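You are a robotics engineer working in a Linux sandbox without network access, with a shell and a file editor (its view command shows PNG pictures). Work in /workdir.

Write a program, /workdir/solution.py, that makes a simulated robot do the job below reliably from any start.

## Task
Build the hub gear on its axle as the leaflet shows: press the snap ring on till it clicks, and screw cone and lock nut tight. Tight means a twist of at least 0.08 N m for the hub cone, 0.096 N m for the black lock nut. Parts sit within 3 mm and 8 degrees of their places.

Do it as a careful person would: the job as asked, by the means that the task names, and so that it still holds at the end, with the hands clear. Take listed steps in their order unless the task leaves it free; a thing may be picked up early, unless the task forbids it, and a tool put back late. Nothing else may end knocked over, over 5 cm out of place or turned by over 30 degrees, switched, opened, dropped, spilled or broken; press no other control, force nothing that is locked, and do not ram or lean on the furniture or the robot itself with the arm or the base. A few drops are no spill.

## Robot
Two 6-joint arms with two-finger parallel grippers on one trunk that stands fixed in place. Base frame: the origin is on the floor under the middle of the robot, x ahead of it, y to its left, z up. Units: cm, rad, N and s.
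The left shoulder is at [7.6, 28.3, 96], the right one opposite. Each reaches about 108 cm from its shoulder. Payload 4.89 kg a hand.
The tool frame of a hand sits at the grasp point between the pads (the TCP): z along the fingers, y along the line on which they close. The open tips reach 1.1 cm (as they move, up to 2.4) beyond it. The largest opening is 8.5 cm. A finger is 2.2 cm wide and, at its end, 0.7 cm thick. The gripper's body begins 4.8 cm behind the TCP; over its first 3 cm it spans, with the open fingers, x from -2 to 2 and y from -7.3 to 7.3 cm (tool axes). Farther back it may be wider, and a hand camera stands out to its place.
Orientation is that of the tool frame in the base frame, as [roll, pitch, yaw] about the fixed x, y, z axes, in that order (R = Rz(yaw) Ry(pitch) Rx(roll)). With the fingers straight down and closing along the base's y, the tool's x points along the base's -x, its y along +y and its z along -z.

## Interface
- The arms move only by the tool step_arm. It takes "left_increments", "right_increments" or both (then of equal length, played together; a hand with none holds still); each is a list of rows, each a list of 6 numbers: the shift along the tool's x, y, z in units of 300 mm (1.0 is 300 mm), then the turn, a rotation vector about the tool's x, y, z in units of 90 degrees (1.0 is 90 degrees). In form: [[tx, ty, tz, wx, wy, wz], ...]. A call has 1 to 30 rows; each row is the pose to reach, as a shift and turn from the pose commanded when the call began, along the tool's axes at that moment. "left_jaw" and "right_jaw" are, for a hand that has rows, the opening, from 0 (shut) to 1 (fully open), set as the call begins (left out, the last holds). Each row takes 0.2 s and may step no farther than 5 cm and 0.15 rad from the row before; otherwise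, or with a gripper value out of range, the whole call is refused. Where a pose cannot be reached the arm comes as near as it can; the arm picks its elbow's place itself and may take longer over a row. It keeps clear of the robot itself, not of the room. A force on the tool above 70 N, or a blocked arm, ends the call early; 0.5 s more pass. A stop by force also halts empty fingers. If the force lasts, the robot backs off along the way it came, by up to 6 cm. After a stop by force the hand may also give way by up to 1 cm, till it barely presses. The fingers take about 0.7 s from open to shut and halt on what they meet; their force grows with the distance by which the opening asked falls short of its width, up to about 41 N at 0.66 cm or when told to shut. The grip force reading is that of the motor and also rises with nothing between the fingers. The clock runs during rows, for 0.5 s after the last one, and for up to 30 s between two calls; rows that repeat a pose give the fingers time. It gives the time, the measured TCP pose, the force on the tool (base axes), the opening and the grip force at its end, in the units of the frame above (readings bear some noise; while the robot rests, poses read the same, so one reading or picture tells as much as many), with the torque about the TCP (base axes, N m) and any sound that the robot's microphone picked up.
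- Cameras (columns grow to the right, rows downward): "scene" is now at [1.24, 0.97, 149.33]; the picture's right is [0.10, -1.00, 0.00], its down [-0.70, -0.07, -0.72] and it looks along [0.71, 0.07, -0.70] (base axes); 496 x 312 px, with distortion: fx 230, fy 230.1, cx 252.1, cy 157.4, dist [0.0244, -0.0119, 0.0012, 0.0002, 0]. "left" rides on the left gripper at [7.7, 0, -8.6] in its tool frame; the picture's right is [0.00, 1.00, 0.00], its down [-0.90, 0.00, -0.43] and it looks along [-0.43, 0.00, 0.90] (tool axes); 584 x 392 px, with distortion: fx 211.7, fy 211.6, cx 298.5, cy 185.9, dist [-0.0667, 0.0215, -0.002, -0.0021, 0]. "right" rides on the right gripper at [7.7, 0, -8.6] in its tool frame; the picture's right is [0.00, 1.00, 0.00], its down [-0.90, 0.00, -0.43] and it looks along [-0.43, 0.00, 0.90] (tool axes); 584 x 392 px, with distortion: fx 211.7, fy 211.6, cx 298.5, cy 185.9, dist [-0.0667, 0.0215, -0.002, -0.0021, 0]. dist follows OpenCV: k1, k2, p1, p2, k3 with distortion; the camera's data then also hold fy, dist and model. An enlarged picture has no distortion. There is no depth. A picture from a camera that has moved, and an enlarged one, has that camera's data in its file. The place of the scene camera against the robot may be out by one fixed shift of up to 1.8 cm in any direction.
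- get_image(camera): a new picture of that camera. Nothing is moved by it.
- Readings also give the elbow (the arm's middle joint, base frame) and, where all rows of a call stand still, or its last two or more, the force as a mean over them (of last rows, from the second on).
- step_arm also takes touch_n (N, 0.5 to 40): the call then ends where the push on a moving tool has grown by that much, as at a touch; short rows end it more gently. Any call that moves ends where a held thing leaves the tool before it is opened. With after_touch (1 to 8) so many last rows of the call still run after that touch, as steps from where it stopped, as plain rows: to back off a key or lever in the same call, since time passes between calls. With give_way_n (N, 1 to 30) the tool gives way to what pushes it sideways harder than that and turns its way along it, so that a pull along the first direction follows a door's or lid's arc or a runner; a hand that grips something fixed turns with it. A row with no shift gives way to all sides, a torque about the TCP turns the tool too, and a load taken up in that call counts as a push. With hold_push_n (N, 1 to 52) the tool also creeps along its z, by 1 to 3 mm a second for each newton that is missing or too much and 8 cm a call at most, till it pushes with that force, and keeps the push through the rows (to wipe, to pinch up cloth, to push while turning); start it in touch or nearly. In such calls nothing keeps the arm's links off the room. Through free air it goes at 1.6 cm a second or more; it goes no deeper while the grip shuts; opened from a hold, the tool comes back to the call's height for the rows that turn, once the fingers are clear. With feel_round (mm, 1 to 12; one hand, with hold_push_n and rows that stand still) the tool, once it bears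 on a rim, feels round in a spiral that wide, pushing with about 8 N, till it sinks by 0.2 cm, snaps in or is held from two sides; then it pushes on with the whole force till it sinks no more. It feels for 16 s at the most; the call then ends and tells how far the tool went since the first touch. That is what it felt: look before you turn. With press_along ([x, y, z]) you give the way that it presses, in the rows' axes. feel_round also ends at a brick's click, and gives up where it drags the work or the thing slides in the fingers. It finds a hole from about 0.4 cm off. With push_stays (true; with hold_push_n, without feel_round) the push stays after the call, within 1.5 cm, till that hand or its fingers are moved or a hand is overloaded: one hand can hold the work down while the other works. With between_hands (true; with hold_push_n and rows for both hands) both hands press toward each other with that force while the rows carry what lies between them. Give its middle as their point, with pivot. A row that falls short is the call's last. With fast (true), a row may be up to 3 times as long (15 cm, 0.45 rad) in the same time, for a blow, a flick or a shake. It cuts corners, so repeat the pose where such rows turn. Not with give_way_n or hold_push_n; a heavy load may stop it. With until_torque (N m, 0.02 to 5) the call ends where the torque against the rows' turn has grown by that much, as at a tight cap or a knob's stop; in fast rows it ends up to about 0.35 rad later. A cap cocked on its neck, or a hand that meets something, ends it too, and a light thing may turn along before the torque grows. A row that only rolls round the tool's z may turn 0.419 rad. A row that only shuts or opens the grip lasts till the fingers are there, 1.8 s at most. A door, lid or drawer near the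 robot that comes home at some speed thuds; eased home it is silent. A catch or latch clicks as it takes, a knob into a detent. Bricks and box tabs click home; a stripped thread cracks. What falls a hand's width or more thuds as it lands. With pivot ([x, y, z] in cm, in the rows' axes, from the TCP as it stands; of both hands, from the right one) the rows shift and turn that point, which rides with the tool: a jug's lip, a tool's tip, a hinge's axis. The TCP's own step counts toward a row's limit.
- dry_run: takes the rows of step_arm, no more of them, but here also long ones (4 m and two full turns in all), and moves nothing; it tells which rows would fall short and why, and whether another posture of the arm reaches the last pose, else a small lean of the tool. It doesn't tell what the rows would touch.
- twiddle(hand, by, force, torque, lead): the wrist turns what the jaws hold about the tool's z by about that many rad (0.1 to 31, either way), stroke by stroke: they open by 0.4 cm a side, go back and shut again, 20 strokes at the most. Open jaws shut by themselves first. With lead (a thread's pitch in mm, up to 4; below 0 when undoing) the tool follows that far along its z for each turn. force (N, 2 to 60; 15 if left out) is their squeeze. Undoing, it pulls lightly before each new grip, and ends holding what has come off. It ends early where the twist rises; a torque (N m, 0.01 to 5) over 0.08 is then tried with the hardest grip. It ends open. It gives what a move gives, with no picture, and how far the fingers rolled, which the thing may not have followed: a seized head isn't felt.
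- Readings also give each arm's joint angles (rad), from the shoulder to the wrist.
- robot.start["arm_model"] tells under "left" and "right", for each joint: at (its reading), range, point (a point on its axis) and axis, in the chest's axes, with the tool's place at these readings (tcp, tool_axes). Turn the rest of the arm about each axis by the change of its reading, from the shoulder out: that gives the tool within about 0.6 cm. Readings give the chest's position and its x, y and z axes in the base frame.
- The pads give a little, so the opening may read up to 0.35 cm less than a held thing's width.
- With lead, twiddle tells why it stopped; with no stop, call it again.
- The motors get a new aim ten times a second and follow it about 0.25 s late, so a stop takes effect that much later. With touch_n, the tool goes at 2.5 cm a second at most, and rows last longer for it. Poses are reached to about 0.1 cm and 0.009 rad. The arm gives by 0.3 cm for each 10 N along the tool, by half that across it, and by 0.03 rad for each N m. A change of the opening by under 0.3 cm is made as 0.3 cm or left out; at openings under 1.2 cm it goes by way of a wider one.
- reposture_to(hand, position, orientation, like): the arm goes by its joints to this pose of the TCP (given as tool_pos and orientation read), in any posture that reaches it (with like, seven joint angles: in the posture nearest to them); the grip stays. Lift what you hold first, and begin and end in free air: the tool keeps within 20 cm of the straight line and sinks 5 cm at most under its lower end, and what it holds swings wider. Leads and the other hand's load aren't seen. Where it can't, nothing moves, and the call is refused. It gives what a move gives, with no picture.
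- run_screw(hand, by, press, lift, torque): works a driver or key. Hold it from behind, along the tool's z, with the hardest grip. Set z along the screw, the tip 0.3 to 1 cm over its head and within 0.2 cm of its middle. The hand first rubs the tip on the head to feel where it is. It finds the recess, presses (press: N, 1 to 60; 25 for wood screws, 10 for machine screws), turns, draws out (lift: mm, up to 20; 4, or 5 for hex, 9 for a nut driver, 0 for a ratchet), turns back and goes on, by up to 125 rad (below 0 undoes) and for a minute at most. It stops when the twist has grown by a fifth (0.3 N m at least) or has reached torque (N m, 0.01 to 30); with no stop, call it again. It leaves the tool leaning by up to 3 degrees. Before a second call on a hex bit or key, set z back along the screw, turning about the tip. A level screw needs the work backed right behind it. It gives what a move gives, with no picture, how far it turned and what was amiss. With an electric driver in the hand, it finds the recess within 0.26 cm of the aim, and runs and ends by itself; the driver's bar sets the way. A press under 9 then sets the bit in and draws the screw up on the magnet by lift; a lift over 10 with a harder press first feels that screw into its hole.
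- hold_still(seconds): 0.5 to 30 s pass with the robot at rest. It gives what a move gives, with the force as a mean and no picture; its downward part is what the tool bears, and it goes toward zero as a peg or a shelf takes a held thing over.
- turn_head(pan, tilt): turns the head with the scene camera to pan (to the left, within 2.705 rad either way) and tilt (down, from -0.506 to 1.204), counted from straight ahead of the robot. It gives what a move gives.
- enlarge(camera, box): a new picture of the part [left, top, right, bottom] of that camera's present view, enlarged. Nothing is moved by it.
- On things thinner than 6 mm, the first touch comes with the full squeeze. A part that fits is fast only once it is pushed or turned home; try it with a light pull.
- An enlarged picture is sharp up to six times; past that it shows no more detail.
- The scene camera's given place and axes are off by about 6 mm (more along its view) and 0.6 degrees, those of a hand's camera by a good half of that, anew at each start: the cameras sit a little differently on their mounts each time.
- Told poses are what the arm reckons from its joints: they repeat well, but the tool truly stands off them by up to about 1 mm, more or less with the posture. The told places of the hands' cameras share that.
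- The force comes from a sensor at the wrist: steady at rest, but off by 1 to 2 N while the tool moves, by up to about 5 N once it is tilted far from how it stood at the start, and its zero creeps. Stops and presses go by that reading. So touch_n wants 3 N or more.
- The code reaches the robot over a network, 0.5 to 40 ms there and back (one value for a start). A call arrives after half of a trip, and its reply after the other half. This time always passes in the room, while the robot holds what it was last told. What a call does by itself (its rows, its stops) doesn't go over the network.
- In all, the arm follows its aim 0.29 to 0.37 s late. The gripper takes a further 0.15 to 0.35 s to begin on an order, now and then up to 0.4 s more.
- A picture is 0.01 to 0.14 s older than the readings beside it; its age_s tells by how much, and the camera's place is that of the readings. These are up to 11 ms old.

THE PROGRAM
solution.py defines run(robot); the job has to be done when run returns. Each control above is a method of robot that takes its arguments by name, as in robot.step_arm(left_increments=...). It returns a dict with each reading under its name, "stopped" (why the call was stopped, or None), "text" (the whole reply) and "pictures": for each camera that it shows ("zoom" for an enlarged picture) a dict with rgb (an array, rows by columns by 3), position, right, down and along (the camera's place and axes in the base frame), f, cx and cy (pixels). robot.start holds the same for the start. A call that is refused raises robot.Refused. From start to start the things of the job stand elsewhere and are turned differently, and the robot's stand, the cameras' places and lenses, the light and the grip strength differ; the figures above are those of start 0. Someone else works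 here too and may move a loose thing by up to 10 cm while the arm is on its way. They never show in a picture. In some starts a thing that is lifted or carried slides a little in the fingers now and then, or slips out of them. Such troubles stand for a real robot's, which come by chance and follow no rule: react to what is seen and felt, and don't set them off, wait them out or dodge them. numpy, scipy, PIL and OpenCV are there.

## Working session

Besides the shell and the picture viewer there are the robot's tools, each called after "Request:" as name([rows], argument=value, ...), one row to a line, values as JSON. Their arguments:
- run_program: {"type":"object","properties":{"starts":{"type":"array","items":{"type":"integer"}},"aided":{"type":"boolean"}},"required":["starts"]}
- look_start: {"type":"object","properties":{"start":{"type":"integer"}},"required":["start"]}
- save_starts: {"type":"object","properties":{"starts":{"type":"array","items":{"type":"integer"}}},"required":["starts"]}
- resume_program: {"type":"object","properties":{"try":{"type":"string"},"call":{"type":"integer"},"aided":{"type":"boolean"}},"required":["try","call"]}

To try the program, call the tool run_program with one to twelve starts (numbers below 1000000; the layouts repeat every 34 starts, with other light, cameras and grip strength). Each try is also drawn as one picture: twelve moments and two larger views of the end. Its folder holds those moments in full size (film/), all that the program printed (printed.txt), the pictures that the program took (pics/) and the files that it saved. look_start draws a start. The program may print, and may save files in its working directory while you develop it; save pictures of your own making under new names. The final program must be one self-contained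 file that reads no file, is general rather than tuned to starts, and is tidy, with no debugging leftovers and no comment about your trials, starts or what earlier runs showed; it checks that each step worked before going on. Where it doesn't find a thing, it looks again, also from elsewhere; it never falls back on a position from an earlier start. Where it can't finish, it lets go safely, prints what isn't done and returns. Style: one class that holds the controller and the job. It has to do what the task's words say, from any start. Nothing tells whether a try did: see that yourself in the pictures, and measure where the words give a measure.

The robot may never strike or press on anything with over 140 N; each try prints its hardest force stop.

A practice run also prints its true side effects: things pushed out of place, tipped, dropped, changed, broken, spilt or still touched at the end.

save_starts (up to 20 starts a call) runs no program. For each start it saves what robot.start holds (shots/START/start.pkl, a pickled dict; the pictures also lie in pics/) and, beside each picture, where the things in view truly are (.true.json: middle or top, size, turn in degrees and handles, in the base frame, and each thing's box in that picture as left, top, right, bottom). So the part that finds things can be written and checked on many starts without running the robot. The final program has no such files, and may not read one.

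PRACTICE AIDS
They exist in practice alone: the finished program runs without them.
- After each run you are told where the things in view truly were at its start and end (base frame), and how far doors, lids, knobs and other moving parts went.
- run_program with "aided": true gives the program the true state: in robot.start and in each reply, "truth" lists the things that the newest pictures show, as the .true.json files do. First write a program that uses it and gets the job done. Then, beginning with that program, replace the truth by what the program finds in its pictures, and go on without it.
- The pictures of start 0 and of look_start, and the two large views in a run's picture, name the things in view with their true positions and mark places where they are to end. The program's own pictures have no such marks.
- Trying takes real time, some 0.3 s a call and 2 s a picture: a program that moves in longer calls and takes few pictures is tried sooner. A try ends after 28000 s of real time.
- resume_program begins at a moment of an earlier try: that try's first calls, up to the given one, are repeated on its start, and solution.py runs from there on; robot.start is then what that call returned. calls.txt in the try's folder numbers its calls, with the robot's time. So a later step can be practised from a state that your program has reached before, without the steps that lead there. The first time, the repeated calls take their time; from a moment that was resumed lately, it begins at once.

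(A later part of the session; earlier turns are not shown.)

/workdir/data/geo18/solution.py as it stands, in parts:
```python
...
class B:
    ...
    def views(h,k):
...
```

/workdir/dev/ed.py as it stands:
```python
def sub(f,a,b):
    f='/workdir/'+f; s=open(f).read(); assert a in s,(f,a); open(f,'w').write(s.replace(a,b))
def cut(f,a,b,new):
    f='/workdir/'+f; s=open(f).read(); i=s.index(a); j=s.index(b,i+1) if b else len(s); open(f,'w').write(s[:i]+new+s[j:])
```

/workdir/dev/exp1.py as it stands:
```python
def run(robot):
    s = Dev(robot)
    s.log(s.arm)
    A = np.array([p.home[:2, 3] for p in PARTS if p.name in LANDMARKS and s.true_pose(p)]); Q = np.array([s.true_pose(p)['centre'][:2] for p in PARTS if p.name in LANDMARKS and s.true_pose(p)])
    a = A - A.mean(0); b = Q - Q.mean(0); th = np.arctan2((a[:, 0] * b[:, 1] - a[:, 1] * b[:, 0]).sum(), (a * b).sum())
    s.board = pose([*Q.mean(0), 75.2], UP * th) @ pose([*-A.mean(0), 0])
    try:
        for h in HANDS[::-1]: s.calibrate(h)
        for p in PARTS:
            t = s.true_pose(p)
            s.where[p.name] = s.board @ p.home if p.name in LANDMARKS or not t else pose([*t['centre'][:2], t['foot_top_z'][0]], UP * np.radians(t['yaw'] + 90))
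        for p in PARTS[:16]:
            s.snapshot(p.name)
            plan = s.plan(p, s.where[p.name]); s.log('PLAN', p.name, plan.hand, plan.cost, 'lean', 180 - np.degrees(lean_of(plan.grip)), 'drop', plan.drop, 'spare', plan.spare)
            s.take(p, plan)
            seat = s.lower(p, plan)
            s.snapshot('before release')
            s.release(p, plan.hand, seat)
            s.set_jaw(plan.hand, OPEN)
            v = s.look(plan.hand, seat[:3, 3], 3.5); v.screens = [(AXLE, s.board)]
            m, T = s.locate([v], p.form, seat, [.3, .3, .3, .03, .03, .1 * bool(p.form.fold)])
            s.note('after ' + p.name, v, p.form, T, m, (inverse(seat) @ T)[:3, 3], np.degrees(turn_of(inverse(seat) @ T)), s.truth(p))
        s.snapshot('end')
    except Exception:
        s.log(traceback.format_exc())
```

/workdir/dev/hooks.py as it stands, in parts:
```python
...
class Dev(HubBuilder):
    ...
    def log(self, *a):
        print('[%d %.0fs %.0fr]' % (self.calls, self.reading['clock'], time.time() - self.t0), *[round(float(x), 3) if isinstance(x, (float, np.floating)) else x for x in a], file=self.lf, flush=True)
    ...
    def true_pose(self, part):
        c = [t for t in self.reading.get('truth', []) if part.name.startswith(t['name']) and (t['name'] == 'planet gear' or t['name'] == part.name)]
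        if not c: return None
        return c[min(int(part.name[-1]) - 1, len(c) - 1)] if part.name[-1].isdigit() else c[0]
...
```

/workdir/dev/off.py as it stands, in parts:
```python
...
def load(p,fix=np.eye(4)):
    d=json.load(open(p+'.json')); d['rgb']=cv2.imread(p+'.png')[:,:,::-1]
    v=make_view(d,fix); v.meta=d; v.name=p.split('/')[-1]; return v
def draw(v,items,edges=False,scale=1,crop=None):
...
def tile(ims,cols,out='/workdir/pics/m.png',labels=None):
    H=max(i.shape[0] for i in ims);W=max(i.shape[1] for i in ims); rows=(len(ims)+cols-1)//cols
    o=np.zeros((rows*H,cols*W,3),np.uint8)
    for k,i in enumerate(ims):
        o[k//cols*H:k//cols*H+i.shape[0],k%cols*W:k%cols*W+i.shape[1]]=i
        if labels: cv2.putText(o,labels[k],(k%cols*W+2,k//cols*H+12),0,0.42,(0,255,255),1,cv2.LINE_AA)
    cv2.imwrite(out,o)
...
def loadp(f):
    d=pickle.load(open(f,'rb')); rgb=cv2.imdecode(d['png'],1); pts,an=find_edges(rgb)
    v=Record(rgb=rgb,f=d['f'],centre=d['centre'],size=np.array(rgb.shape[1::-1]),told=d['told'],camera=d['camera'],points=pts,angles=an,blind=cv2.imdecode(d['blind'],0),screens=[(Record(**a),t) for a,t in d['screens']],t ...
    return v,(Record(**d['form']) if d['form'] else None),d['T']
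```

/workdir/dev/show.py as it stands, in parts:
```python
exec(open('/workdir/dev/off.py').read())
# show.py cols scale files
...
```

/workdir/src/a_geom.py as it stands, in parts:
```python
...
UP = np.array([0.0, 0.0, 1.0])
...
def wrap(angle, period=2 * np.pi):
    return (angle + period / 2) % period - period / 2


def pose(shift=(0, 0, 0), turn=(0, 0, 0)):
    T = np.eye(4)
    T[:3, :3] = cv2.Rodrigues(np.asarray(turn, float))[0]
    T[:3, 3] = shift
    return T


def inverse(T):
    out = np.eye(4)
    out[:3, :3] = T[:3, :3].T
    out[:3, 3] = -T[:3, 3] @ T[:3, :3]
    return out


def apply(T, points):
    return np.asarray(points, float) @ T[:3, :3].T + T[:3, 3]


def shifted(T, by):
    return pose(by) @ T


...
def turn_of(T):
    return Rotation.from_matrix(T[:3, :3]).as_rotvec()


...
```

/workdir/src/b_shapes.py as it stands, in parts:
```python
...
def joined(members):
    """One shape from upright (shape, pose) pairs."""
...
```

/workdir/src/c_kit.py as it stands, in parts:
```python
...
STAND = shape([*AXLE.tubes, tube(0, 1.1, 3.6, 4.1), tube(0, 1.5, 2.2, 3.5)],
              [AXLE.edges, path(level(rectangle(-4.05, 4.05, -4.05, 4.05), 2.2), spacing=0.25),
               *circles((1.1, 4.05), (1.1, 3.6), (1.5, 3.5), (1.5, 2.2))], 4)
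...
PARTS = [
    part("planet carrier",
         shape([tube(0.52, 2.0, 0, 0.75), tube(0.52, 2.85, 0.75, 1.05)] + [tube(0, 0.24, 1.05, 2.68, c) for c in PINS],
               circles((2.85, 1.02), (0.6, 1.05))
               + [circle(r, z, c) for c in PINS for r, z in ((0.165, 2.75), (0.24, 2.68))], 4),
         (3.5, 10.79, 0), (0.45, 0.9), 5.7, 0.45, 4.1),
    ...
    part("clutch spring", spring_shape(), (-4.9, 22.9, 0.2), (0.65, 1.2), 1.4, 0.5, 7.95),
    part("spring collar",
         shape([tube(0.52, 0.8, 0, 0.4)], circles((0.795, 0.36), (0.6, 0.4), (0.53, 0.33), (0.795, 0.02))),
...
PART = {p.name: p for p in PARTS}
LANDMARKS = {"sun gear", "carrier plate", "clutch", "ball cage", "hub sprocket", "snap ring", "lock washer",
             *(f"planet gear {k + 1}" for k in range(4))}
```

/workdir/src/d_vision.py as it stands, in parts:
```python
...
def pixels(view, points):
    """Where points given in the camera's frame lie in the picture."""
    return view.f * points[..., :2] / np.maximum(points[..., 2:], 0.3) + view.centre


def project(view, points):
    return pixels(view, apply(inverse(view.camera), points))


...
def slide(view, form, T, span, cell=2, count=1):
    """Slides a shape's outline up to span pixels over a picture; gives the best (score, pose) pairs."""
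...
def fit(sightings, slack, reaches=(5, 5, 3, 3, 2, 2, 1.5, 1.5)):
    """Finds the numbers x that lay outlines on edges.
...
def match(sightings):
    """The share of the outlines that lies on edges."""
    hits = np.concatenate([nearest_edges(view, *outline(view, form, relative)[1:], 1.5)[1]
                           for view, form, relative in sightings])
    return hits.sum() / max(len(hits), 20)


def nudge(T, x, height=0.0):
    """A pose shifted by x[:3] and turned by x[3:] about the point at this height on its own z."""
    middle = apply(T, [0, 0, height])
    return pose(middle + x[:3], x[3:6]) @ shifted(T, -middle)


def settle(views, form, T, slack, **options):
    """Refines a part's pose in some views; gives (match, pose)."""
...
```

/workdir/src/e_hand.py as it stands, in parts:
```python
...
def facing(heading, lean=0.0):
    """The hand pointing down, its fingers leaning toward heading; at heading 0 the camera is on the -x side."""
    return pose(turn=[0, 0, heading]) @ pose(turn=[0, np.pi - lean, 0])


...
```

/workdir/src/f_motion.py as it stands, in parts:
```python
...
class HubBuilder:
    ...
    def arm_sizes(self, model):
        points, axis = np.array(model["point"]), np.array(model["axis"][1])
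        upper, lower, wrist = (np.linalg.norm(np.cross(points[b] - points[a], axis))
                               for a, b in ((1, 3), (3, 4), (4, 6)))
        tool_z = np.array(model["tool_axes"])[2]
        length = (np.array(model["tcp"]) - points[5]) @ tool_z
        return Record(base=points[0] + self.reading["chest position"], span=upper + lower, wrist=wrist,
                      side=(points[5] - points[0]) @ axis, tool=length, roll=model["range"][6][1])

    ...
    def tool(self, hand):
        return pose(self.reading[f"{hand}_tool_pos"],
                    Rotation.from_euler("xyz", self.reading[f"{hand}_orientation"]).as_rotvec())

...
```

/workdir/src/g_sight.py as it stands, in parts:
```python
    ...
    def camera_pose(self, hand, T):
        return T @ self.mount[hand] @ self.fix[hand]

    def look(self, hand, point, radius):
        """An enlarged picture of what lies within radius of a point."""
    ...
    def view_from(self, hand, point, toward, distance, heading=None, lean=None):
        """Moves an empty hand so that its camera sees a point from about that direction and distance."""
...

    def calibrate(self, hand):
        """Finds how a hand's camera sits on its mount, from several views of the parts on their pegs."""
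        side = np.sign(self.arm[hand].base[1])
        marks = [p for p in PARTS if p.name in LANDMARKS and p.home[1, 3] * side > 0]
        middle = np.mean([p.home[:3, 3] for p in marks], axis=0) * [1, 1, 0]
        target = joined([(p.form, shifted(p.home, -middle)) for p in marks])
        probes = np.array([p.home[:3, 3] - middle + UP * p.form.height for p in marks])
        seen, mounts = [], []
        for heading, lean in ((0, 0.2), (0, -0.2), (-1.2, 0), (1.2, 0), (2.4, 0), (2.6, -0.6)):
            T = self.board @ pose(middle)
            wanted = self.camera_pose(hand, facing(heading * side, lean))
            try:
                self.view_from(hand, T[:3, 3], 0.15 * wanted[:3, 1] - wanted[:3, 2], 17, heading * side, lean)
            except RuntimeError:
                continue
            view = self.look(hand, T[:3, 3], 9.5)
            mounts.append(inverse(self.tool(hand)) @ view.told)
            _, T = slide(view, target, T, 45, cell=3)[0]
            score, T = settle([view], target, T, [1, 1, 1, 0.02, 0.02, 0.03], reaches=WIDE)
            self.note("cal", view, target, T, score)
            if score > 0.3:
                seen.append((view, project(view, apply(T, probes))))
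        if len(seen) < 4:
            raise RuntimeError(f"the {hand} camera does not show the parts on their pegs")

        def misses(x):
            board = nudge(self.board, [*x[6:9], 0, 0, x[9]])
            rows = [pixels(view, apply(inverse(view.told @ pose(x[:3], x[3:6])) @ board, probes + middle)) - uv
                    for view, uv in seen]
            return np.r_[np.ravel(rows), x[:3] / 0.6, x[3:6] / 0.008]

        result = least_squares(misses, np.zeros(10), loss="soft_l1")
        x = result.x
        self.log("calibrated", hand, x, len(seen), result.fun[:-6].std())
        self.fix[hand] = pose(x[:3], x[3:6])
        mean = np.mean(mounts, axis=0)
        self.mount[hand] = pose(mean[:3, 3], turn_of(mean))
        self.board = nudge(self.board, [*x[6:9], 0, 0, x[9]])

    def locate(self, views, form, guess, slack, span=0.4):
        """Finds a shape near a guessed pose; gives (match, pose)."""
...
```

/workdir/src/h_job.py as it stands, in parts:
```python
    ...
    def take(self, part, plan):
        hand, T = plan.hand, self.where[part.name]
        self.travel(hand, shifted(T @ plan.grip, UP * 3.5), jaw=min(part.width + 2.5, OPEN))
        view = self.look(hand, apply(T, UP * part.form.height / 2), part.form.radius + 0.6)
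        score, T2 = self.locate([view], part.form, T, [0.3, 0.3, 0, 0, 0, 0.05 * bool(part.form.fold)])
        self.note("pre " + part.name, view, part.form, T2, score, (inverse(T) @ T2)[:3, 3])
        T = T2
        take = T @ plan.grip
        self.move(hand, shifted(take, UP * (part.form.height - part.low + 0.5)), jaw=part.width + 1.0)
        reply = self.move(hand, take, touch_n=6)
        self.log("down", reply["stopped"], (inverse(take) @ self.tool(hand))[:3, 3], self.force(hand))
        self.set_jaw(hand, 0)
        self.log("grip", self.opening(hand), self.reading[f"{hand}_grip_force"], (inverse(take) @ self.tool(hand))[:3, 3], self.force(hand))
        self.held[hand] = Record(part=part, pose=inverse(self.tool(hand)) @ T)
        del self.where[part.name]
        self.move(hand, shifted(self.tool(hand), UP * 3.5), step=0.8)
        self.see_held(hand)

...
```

View /workdir/pics/m.png

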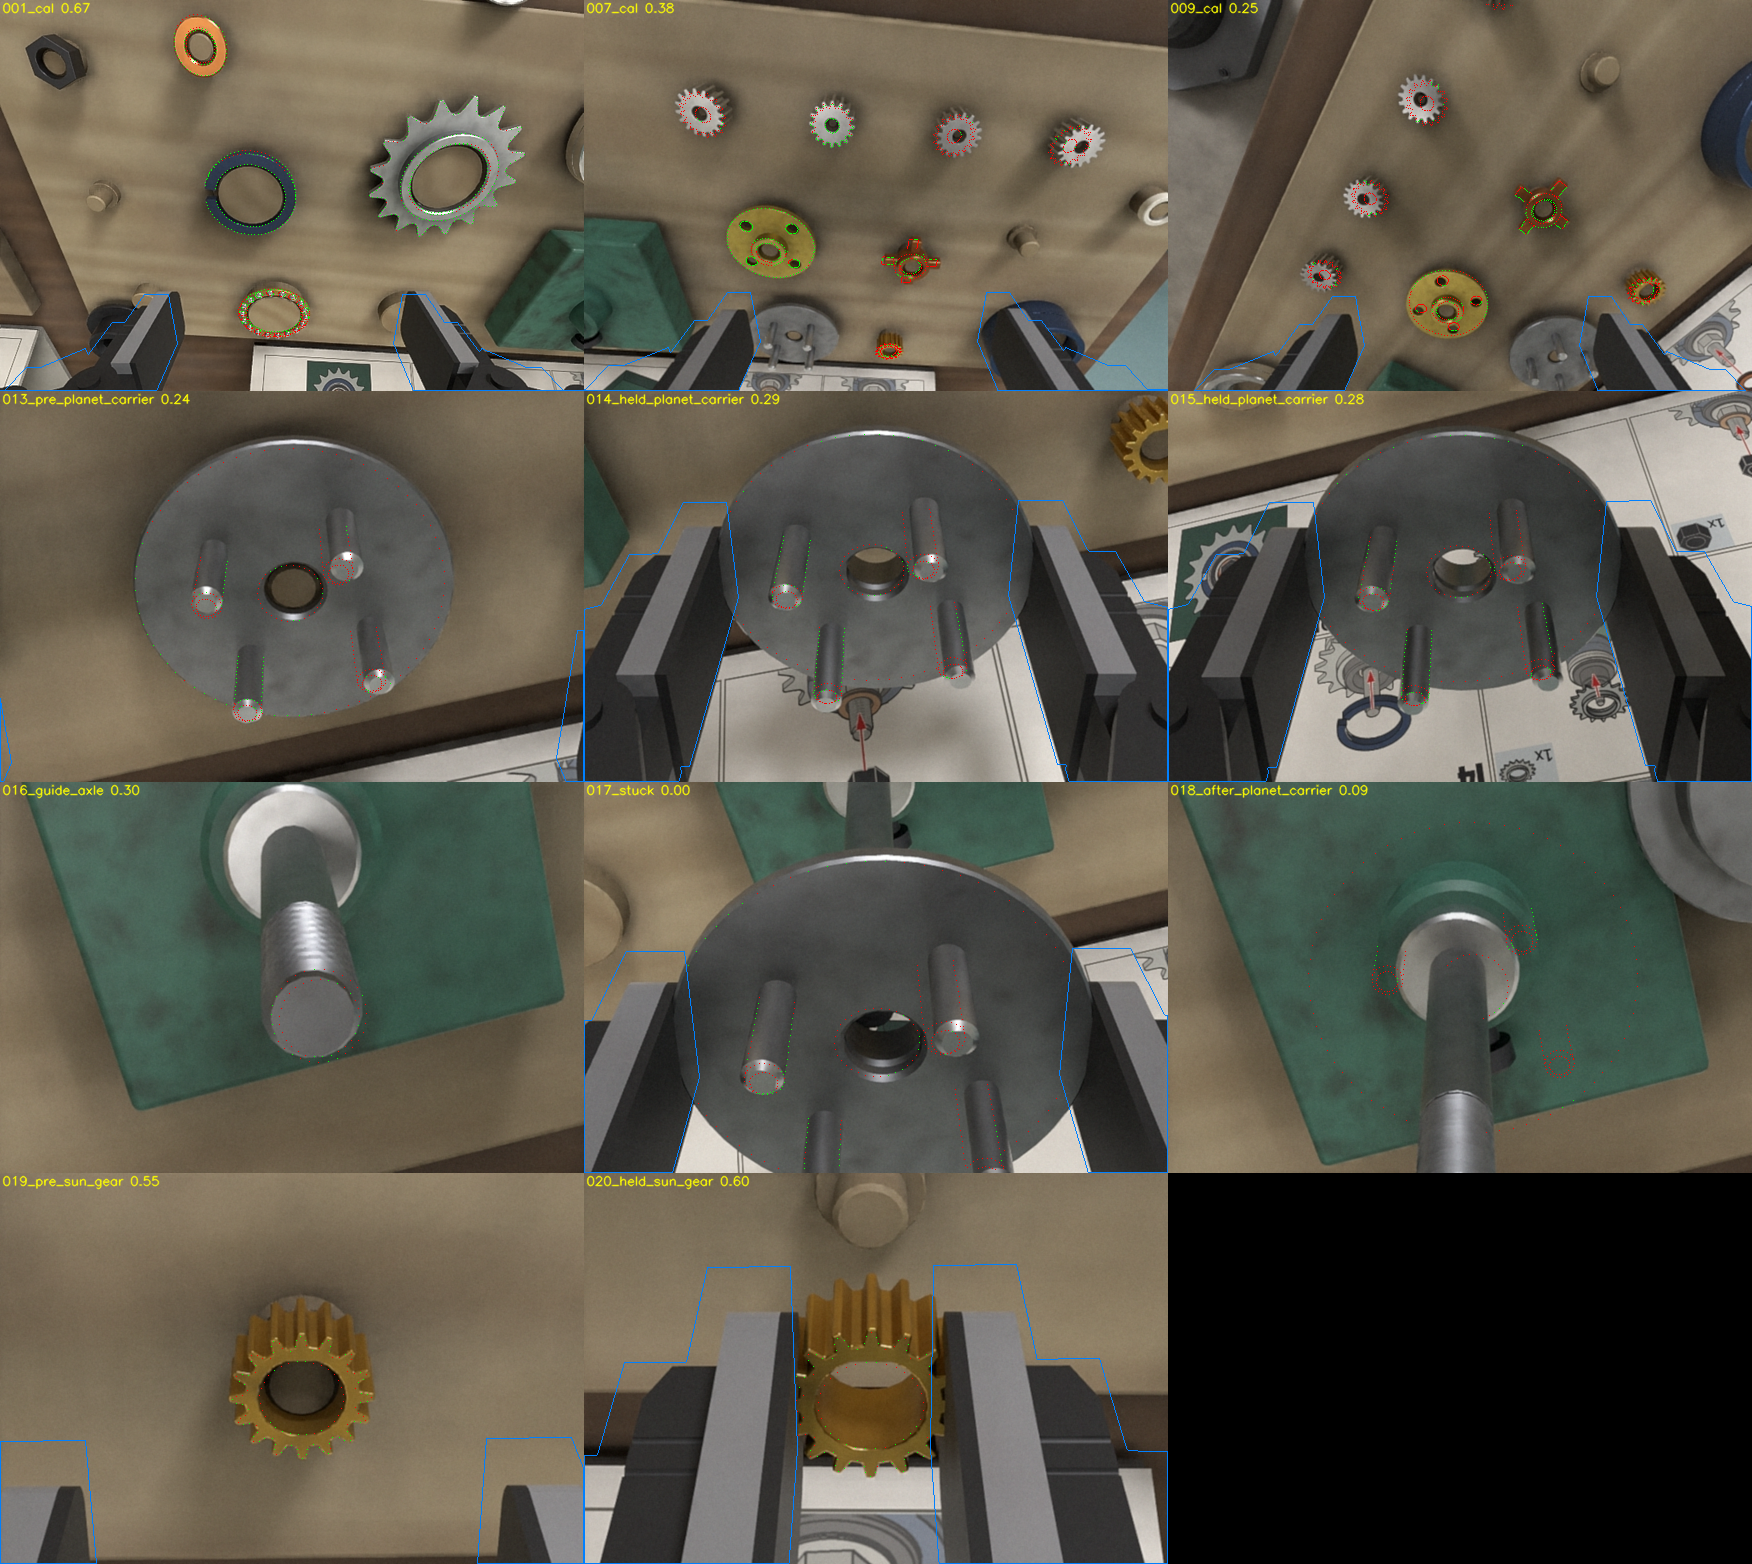

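```bash
cd /workdir && grep -n -A22 -E '^## (36|44|54|55|57) ' runs/005_start11/replies.txt | grep -v -E 'right|chest|head' | cut -c1-260; cat runs/005_start11/calls.txt | tail -12; python3 - <<'E'
import pickle,numpy as np
d=pickle.load(open('shots/11/start.pkl','rb'))
m=d['arm_model']['left']
for k,v in m.items(): print(k,np.round(v,2).tolist() if not isinstance(v,str) else v)
E
```

```text
493:## 36 step_arm {'left_increments': (14, [-0.111, -0.4097, -0.3646, -0.0099, -0.0073, 0.0082])} 
494-clock: 80.8
495-left_tool_pos: [80.53, -9.16, 92.02]
496-left_orientation: [3.132, 0.011, 2.789]
497-left_contact_force: [0.1, 0.3, -1.0]
498-left_wrist_torque: [-0.05, 0.03, 0.01]
499-left_gripper_width: 5.64
500-left_grip_force: 50.1
501-left_joint angles: [0.456, 1.312, 0.0, 0.019, 1.342, 1.581, 0.103]
502-left_elbow: [42.58, 23.28, 106.81]
503-left hand out of reach, approached as far as the arm can: row 13 (row 13: joint 3 at its end (1 is at the shoulder); short by 0.6 cm and 0.0 rad)
512-left joints allow a turn about the tool's z of: [3.142, -2.967]
--
630:## 44 step_arm {'touch_n': 4, 'left_increments': (5, [0.0007, 0.0018, 0.0247, -0.0013, -0.0003, 0.0031])} 
631-clock: 88.0
632-left_tool_pos: [76.86, -7.22, 90.5]
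633-left_orientation: [3.133, 0.017, 2.783]
634-left_contact_force: [0.3, 0.1, 0.8]
635-left_wrist_torque: [-0.02, 0.05, 0.01]
636-left_gripper_width: 5.64
637-left_grip_force: 50.1
638-left_joint angles: [0.454, 1.005, 0.0, 0.672, 1.695, 1.581, 0.096]
639-left_elbow: [38.0, 25.6, 118.71]
648-left joints allow a turn about the tool's z of: [3.142, -2.967]
652-stopped in row 4 (left hand): the force on the tool changed by as much as was asked; the commanded pose now lies on the row's line, as far along as the tool got
--
795:## 54 step_arm {'left_jaw': 0.0, 'left_increments': (2, [0.0, 0.0, 0.0, 0.0, 0.0, 0.0])} 
796-clock: 107.4
797-left_tool_pos: [82.62, 9.25, 78.43]
798-left_orientation: [-3.141, -0.007, 3.061]
799-left_contact_force: [0.3, -0.4, 0.2]
800-left_mean force: [0.33, -0.56, 0.43]
801-left_wrist_torque: [0.03, 0.04, 0.02]
802-left_gripper_width: 1.52
803-left_grip_force: 50.9
804-left_joint angles: [0.243, 1.025, 0.0, 0.948, 1.967, 1.571, 0.161]
805-left_elbow: [41.1, 32.6, 118.1]
815-left joints allow a turn about the tool's z of: [3.142, -2.793]
--
819:## 55 step_arm {'left_increments': (7, [0.0008, -0.0001, -0.1167, 0.0, 0.0, 0.0])} 
820-clock: 109.5
821-left_tool_pos: [82.6, 9.27, 81.89]
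822-left_orientation: [-3.141, -0.007, 3.061]
823-left_contact_force: [0.2, -0.7, 0.0]
824-left_wrist_torque: [0.09, 0.03, 0.0]
825-left_gripper_width: 1.52
826-left_grip_force: 51.2
827-left_joint angles: [0.243, 0.988, 0.0, 0.929, 1.909, 1.571, 0.161]
828-left_elbow: [40.3, 32.78, 119.39]
837-left joints allow a turn about the tool's z of: [3.142, -2.793]
841-## 56 enlarge {'camera': 'left', 'box': [251, 191, 348, 256]} 
--
843:## 57 step_arm {'left_increments': (16, [0.0676, -0.6154, -0.3522, -0.0023, 0.0077, 0.2519])} 
844-clock: 111.9
845-left_tool_pos: [81.81, 5.58, 92.48]
846-left_orientation: [3.14, -0.005, 2.974]
847-left_contact_force: [-0.3, 0.4, -0.1]
848-left_wrist_torque: [-0.07, -0.03, 0.01]
849-left_gripper_width: 0.0
850-left_grip_force: 40.3
851-left_joint angles: [0.288, 0.937, 0.0, 0.747, 1.677, 1.571, 0.12]
852-left_elbow: [38.6, 31.59, 121.22]
861-left joints allow a turn about the tool's z of: [3.142, -2.793]
865-heard: thud
46 89.4 s step_arm
47 90.7 s step_arm
48 92.4 s step_arm
49 92.4 s enlarge
50 103.2 s step_arm
51 103.2 s enlarge
52 104.5 s step_arm
53 105.7 s step_arm
54 107.4 s step_arm
55 109.5 s step_arm
56 109.5 s enlarge
57 111.9 s step_arm
at [0.21, 0.08, 0.0, 1.77, 1.86, 1.57, 0.21]
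range [[-2.97, 2.97], [-1.66, 1.95], [0.0, 0.0], [0.03, 2.86], [-1.15, 4.76], [-2.97, 2.97], [-3.05, 3.05]]
point [[6.0, 42.0, 0.0], [3.09, 28.51, 0.0], [3.09, 28.51, 0.0], [9.2, 40.59, 42.36], [45.98, 32.65, 31.39], [43.3, 20.24, 31.39], [53.08, 18.11, 21.4]]
axis [[0.0, 0.0, -1.0], [0.21, 0.98, 0.0], [0.0, 0.0, 0.0], [0.21, 0.98, 0.0], [-0.21, -0.98, 0.0], [0.98, -0.21, 0.0], [-0.0, 0.0, 1.0]]Traceback (most recent call last):
  File "<stdin>", line 4, in <module>
    return _wrapfunc(a, 'round', decimals=decimals, out=out)
    return _wrapit(obj, method, *args, **kwds)
    result = getattr(arr, method)(*args, **kwds)
numpy._core._exceptions._UFuncOutputCastingError: Cannot cast ufunc 'multiply' output from dtype('float64') to dtype('bool') with casting rule 'same_kind'
```

View /workdir/runs/005_start11/film.png

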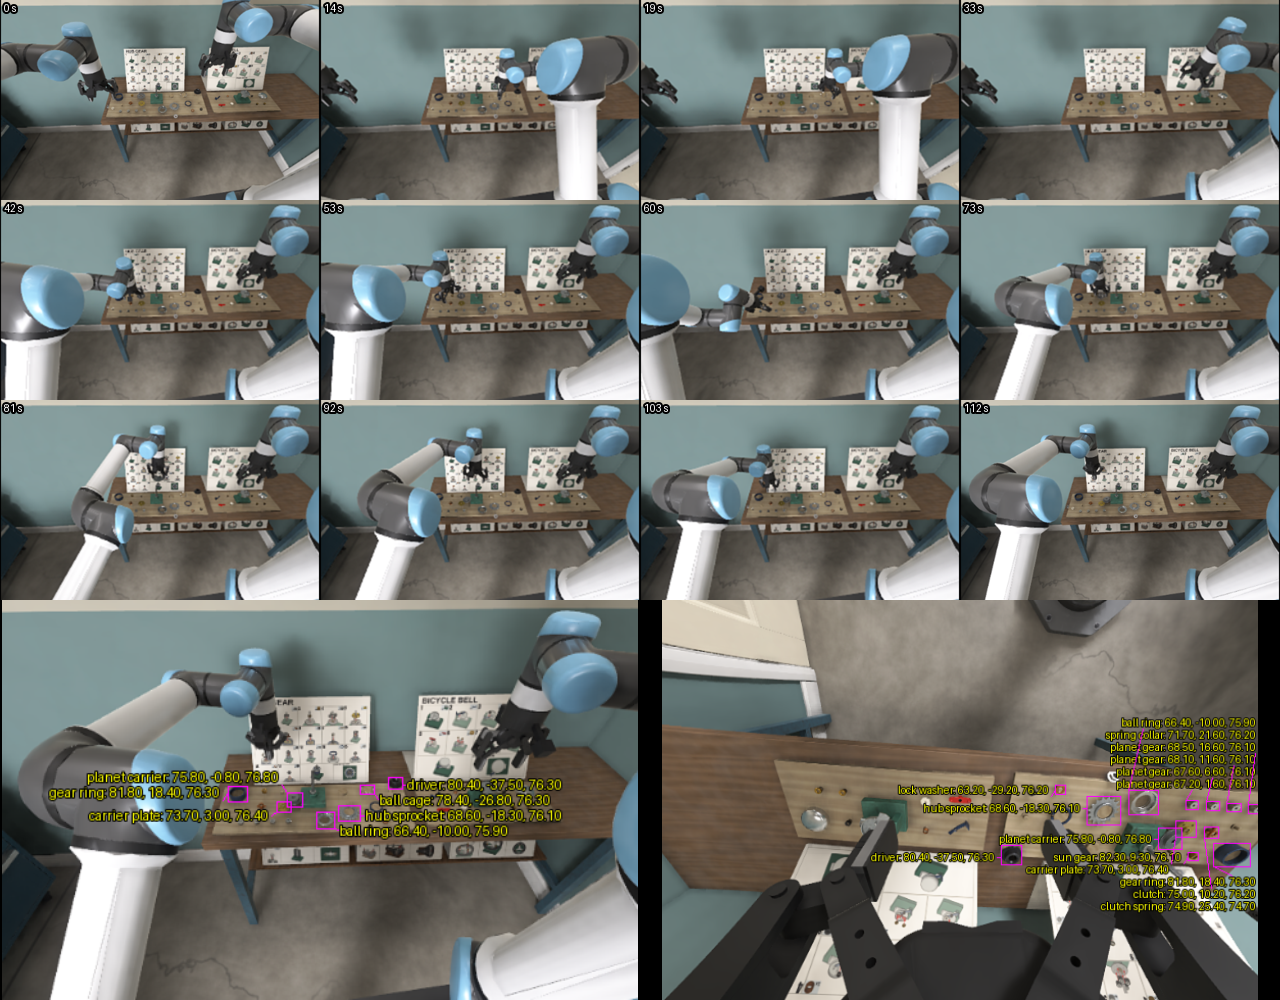

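```bash
cd /workdir && python3 - <<'E'
exec(open('dev/ed.py').read())
sub('src/f_motion.py','(4, 6)))','(4, 5)))')
exec(open('dev/off.py').read())
# truth residuals of landmarks
res={}
for s in range(20):
    d=pickle.load(open(f'shots/{s}/start.pkl','rb'))
    tr={}
    for f in glob.glob(f'shots/{s}/pics/*.true.json'):
        j=json.load(open(f)); j=j if isinstance(j,list) else j.get('things',j)
        pl=[t for t in j if t['name']=='planet gear']
        for t in j:
            if t['name']!='planet gear': tr[t['name']]=t
        if len(pl)==4:
            for k,t in enumerate(pl): tr[f'planet gear {k+1}']=t
    N=[n for n in tr if n in LANDMARKS or n=='spring collar']
    A=np.array([PART[n].home[:2,3] for n in N]);Q=np.array([tr[n]['centre'][:2] for n in N])
    a=A-A.mean(0);b=Q-Q.mean(0);th=np.arctan2((a[:,0]*b[:,1]-a[:,1]*b[:,0]).sum(),(a*b).sum())
    B=pose([*Q.mean(0),75.2],UP*th)@pose([*-A.mean(0),0])
    for n,q,h in zip(N,Q,A): res.setdefault(n,[]).append([*(apply(inverse(B),[*q,0])[:2]-h),wrap(tr[n]['yaw']+90-np.degrees(th),360)])
for n,r in res.items(): r=np.array(r); print(n,len(r),r.mean(0),r.std(0))
ims=[]
for f in sorted(glob.glob('runs/005_start11/0*_cal.pkl'))[6:]:
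    v,form,T=loadp(f); ims.append(draw(v,[(form,T)],edges=True,scale=1.5))
tile(ims,2)
E
```

```text
sun gear 20 [0.001 0.001 0.016] [0.026 0.023 0.247]
carrier plate 20 [0.005 0.    0.016] [0.025 0.022 0.247]
clutch 20 [-0.001  0.003  0.016] [0.031 0.029 0.247]
spring collar 20 [0.003 0.003 0.016] [0.026 0.022 0.247]
ball cage 20 [ 0.004 -0.004  0.016] [0.025 0.023 0.247]
hub sprocket 20 [-0.002  0.001  0.016] [0.025 0.026 0.247]
lock washer 20 [-0.     0.005  0.016] [0.017 0.028 0.247]
planet gear 1 20 [-0.006  0.003  0.016] [0.027 0.032 0.247]
planet gear 2 20 [-0.01  -0.012  0.016] [0.026 0.022 0.247]
planet gear 3 20 [0.007 0.007 0.016] [0.029 0.02  0.247]
planet gear 4 20 [-0.002 -0.007  0.016] [0.03  0.028 0.247]
```

View /workdir/pics/m.png

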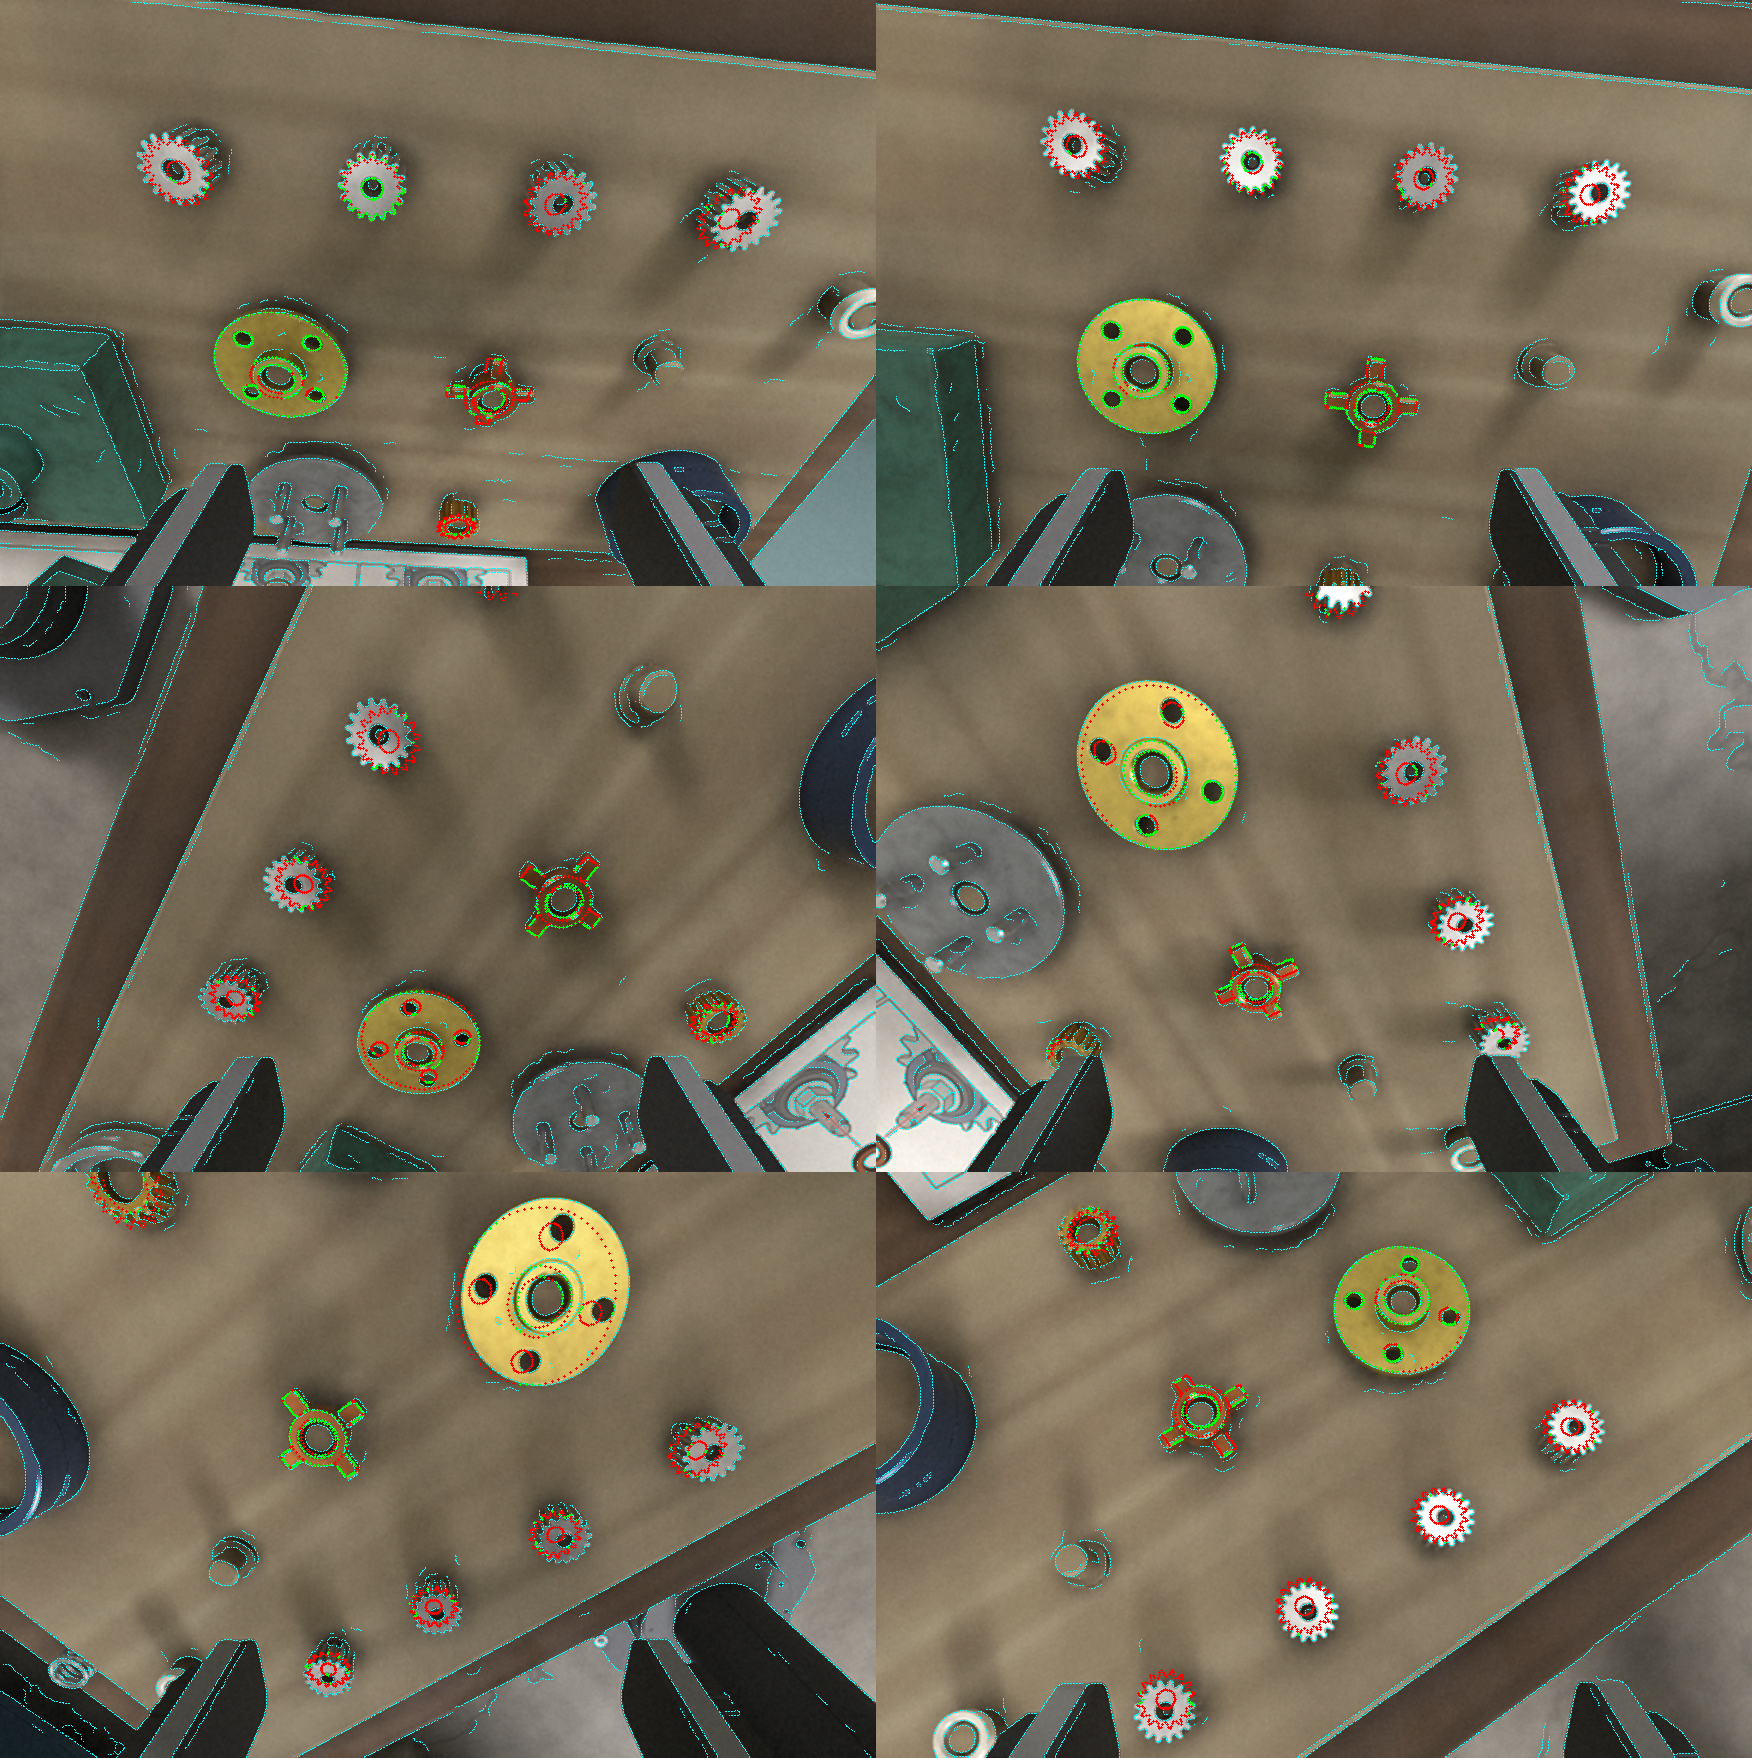

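```bash
cd /workdir && cat > dev/t.py <<'E'
exec(open('dev/off.py').read())
def locate(views, form, guess, slack, span=0.4):
    view = views[0]
    scale = view.f / apply(inverse(view.camera), guess[:3, 3])[2]
    cell = int(np.clip(scale / 22, 2, 5))
    starts = [guess] + [T for _, T in slide(view, form, guess, span * scale, cell, count=2)]
    reaches = (2.5 * cell,) * 2 + (1.5 * cell,) * 2 + (cell, cell, 2, 1.5)
    return max((settle(views, form, T, slack, reaches=reaches) for T in starts), key=lambda found: found[0])
fs=sorted(glob.glob('runs/005_start11/0*_cal.pkl'))
for side,files in ((-1,fs[:6]),(1,fs[6:])):
    t0=time.time()
    marks = [p for p in PARTS if p.name in LANDMARKS and p.home[1, 3] * side > 0]
    middle = np.mean([p.home[:3, 3] for p in marks], axis=0) * [1, 1, 0]
    target = joined([(p.form, shifted(p.home, -middle)) for p in marks])
    seen=[];views=[]
    for f in files:
        view,_,_=loadp(f); board=view.meta['board']; views.append(view)
        _, T = slide(view, target, board@pose(middle), 45, cell=3)[0]
        sc=[]
        for p in marks:
            score,F=locate([view],p.form,T@shifted(p.home,-middle),[.3,.3,.5,0,0,0],0.7)
            sc.append(score)
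            if score>.5: seen.append((view,p,project(view,apply(F,UP*p.form.height))))
        print(np.array(sc))
    def misses(x):
        B = nudge(board, [*x[6:9], 0, 0, x[9]])
        rows = [pixels(view, apply(inverse(view.told @ pose(x[:3], x[3:6])) @ B @ p.home, UP*p.form.height)) - uv for view, p, uv in seen]
        return np.r_[np.ravel(rows), x[:3] / 0.6, x[3:6] / 0.008]
    r=least_squares(misses,np.zeros(10),loss='soft_l1'); print(r.x,r.fun[:-6].std(),time.time()-t0)
    x0=r.x
    def S(x):
        y=x0+x[:10]; B = nudge(board, [*y[6:9], 0, 0, y[9]])@pose(middle)
        return [(v,target,inverse(shifted(v.told,x[10+3*k:13+3*k])@pose(y[:3],y[3:6]))@B) for k,v in enumerate(views)]
    for s in (0,.03):
        x=fit(S,[1]*3+[.02]*3+[1]*3+[.03]+[s]*18,reaches=(3,3,2,2,1.5,1.5)); print(x0+x[:10],[round(match([a]),2) for a in S(x)],time.time()-t0)
    print(x[10:].reshape(-1,3))
E
python3 dev/t.py
```

```text
[0.423 0.834 0.895 0.817]
[0.58  0.822 0.981 0.915]
[0.575 0.841 1.    0.908]
[0.647 0.767 0.911 0.79 ]
[0.68  0.741 0.868 0.71 ]
[0.536 0.854 0.963 0.917]
[-0.245  0.223 -0.388 -0.004 -0.001  0.002 -0.049  0.018 -0.021  0.001] 0.36800329401774107 0.6837940216064453
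[-0.237  0.188 -0.372 -0.006 -0.002  0.004 -0.022  0.007 -0.039 -0.001] [np.float64(0.68), np.float64(0.75), np.float64(0.76), np.float64(0.73), np.float64(0.7), np.float64(0.77)] 0.7507221698760986
[-0.22   0.198 -0.382 -0.005 -0.002  0.001 -0.066  0.023 -0.031  0.001] [np.float64(0.68), np.float64(0.76), np.float64(0.75), np.float64(0.75), np.float64(0.72), np.float64(0.76)] 0.8522074222564697
[[ 0.003  0.     0.006]
 [-0.008 -0.007  0.004]
 [ 0.008  0.007 -0.005]
 [-0.003  0.01   0.007]
 [-0.005  0.003 -0.013]
 [ 0.006 -0.013  0.001]]
[0.188 0.648 0.852 0.697 0.59  0.888 0.662]
[0.254 0.631 0.672 0.648 0.615 0.922 0.749]
[0.469 0.377 0.525 0.934 0.15  0.885 0.663]
[0.2   0.821 0.648 0.475 0.353 0.949 0.861]
[0.631 0.5   0.484 0.336 0.393 0.953 0.803]
[0.484 0.574 0.582 0.689 0.746 0.896 0.851]
[-0.122 -0.194  0.688 -0.001  0.001 -0.     0.16   0.017  0.053  0.003] 0.4467251981639488 0.7481637001037598
[-0.147 -0.266  0.727 -0.005  0.002  0.001  0.146  0.011  0.015  0.002] [np.float64(0.8), np.float64(0.82), np.float64(0.7), np.float64(0.79), np.float64(0.69), np.float64(0.78)] 0.8296868801116943
[-0.123 -0.272  0.722 -0.005 -0.     0.006  0.061 -0.014  0.019 -0.003] [np.float64(0.8), np.float64(0.87), np.float64(0.72), np.float64(0.81), np.float64(0.71), np.float64(0.78)] 0.9461185932159424
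[[ 0.005 -0.004 -0.007]
 [ 0.007  0.019 -0.003]
 [-0.007 -0.01   0.005]
 [-0.012 -0.011  0.003]
 [ 0.01   0.011  0.002]
 [-0.003 -0.005  0.   ]]
```

```bash
cd /workdir && python3 - <<'E'
exec(open('dev/ed.py').read())
cut('src/g_sight.py','    def calibrate(self, hand):',None,'''    def calibrate(self, hand):
        """Finds how a hand's camera sits on its mount, from several views of the parts on their pegs."""
        side = np.sign(self.arm[hand].base[1])
        marks = [p for p in PARTS if p.name in LANDMARKS and p.home[1, 3] * side > 0]
        middle = np.mean([p.home[:3, 3] for p in marks], axis=0) * [1, 1, 0]
        target = joined([(p.form, shifted(p.home, -middle)) for p in marks])
        views, seen, mounts = [], [], []
        for heading, lean in ((0, 0.2), (0, -0.2), (-1.2, 0), (1.2, 0), (2.4, 0), (2.6, -0.6)):
            T = self.board @ pose(middle)
            wanted = self.camera_pose(hand, facing(heading * side, lean))
            try:
                self.view_from(hand, T[:3, 3], 0.15 * wanted[:3, 1] - wanted[:3, 2], 17, heading * side, lean)
            except RuntimeError:
                continue
            view = self.look(hand, T[:3, 3], 9.5)
            _, T = slide(view, target, T, 45, cell=3)[0]
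            views.append(view)
            mounts.append(inverse(self.tool(hand)) @ view.told)
            for p in marks:
                score, found = locate([view], p.form, T @ shifted(p.home, -middle), [0.3, 0.3, 0.5, 0, 0, 0], 0.7)
                if score > 0.45:
                    seen.append((view, apply(p.home, UP * p.form.height), project(view, apply(found, UP * p.form.height))))
        if len(seen) < 10:
            raise RuntimeError(f"the {hand} camera does not show the parts on their pegs")

        def board(x):
            return nudge(self.board, [*x[6:9], 0, 0, x[9]])

        def misses(x):
            rows = [pixels(view, apply(inverse(view.told @ pose(x[:3], x[3:6])) @ board(x), point)) - uv
                    for view, point, uv in seen]
            return np.r_[np.ravel(rows), x[:3] / 0.6, x[3:6] / 0.008]

        def sightings(change):
            x = rough + change[:10]
            return [(view, target, inverse(shifted(view.told, off) @ pose(x[:3], x[3:6])) @ board(x) @ pose(middle))
                    for view, off in zip(views, change[10:].reshape(-1, 3))]

        rough = least_squares(misses, np.zeros(10), loss="soft_l1").x
        slack = [1] * 3 + [0.02] * 3 + [1, 1, 1, 0.03] + [0.02] * 3 * len(views)
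        change = fit(sightings, slack, (3, 3, 2, 2, 1.5, 1.5))
        x = rough + change[:10]
        self.log("calibrated", hand, x, len(seen), np.array([match([s]) for s in sightings(change)]))
        mean = np.mean(mounts, axis=0)
        self.fix[hand], self.mount[hand], self.board = pose(x[:3], x[3:6]), pose(mean[:3, 3], turn_of(mean)), board(x)

''')
s=open('src/d_vision.py').read().rstrip('\n')+'''


def locate(views, form, guess, slack, span=0.4):
    """Finds a shape within span of a guessed pose; gives (match, pose)."""
    scale = views[0].f / apply(inverse(views[0].camera), guess[:3, 3])[2]
    cell = int(np.clip(scale / 22, 2, 5))
    starts = [guess] + [T for _, T in slide(views[0], form, guess, span * scale, cell, count=2)]
    reaches = (2.5 * cell, 2.5 * cell, 1.5 * cell, 1.5 * cell, cell, cell, 2, 1.5)
    return max((settle(views, form, T, slack, reaches=reaches) for T in starts), key=lambda found: found[0])

'''
open('src/d_vision.py','w').write(s)
sub('src/h_job.py','self.locate(','locate(')
sub('dev/exp1.py','s.locate(','locate(')
E
cat > dev/t.py <<'E'
exec(open('dev/off.py').read())
fix=pose([-0.123,-0.272,0.722],[-0.005,-0.,0.006])
ims=[]
for f in sorted(glob.glob('runs/005_start11/0*.pkl'))[12:]:
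    v,form,T=loadp(f); T=v.told@fix@inverse(v.camera)@T if 0 else T; v.camera=v.told@fix; v.screens=[]
    if '018' in f: form,T=STAND,v.meta['board']
    m,F=locate([v],form,T,[.3,.3,.1,.02,.02,.1*bool(form.fold)],0.6)
    print(v.name,m,(inverse(v.meta['board'])@F)[:3,3],np.degrees(turn_of(inverse(v.meta['board'])@F)))
    ims.append(draw(v,[(form,F)],edges=True,scale=1.5))
tile(ims[:6],2)
E
python3 dev/t.py
```

```text
013_pre_planet_carrier 0.5429292929292929 [ 3.494 10.904  0.011] [-0.052 -0.298  0.02 ]
014_held_planet_carrier 0.5974683544303797 [ 3.44  10.891  3.51 ] [-0.313 -0.233  0.033]
015_held_planet_carrier 0.6370558375634517 [ 3.66  -1.243 14.525] [ 0.498 -1.077 -0.688]
016_guide_axle 0.2903225806451613 [ 0.025  0.009 -0.009] [ 0.026  0.018 -0.   ]
017_stuck 0.6544117647058824 [-0.192  0.353 12.98 ] [ 0.371 -1.1   -1.087]
018_after_planet_carrier 0.6161616161616161 [ 0.015  0.071 -0.046] [-0.025  0.501 -0.035]
019_pre_sun_gear 0.9296875 [ 4.104 17.199  0.464] [-0.308 -0.238  0.235]
020_held_sun_gear 0.776595744680851 [ 4.108 17.211  3.852] [-0.007 -0.508 -0.151]
```

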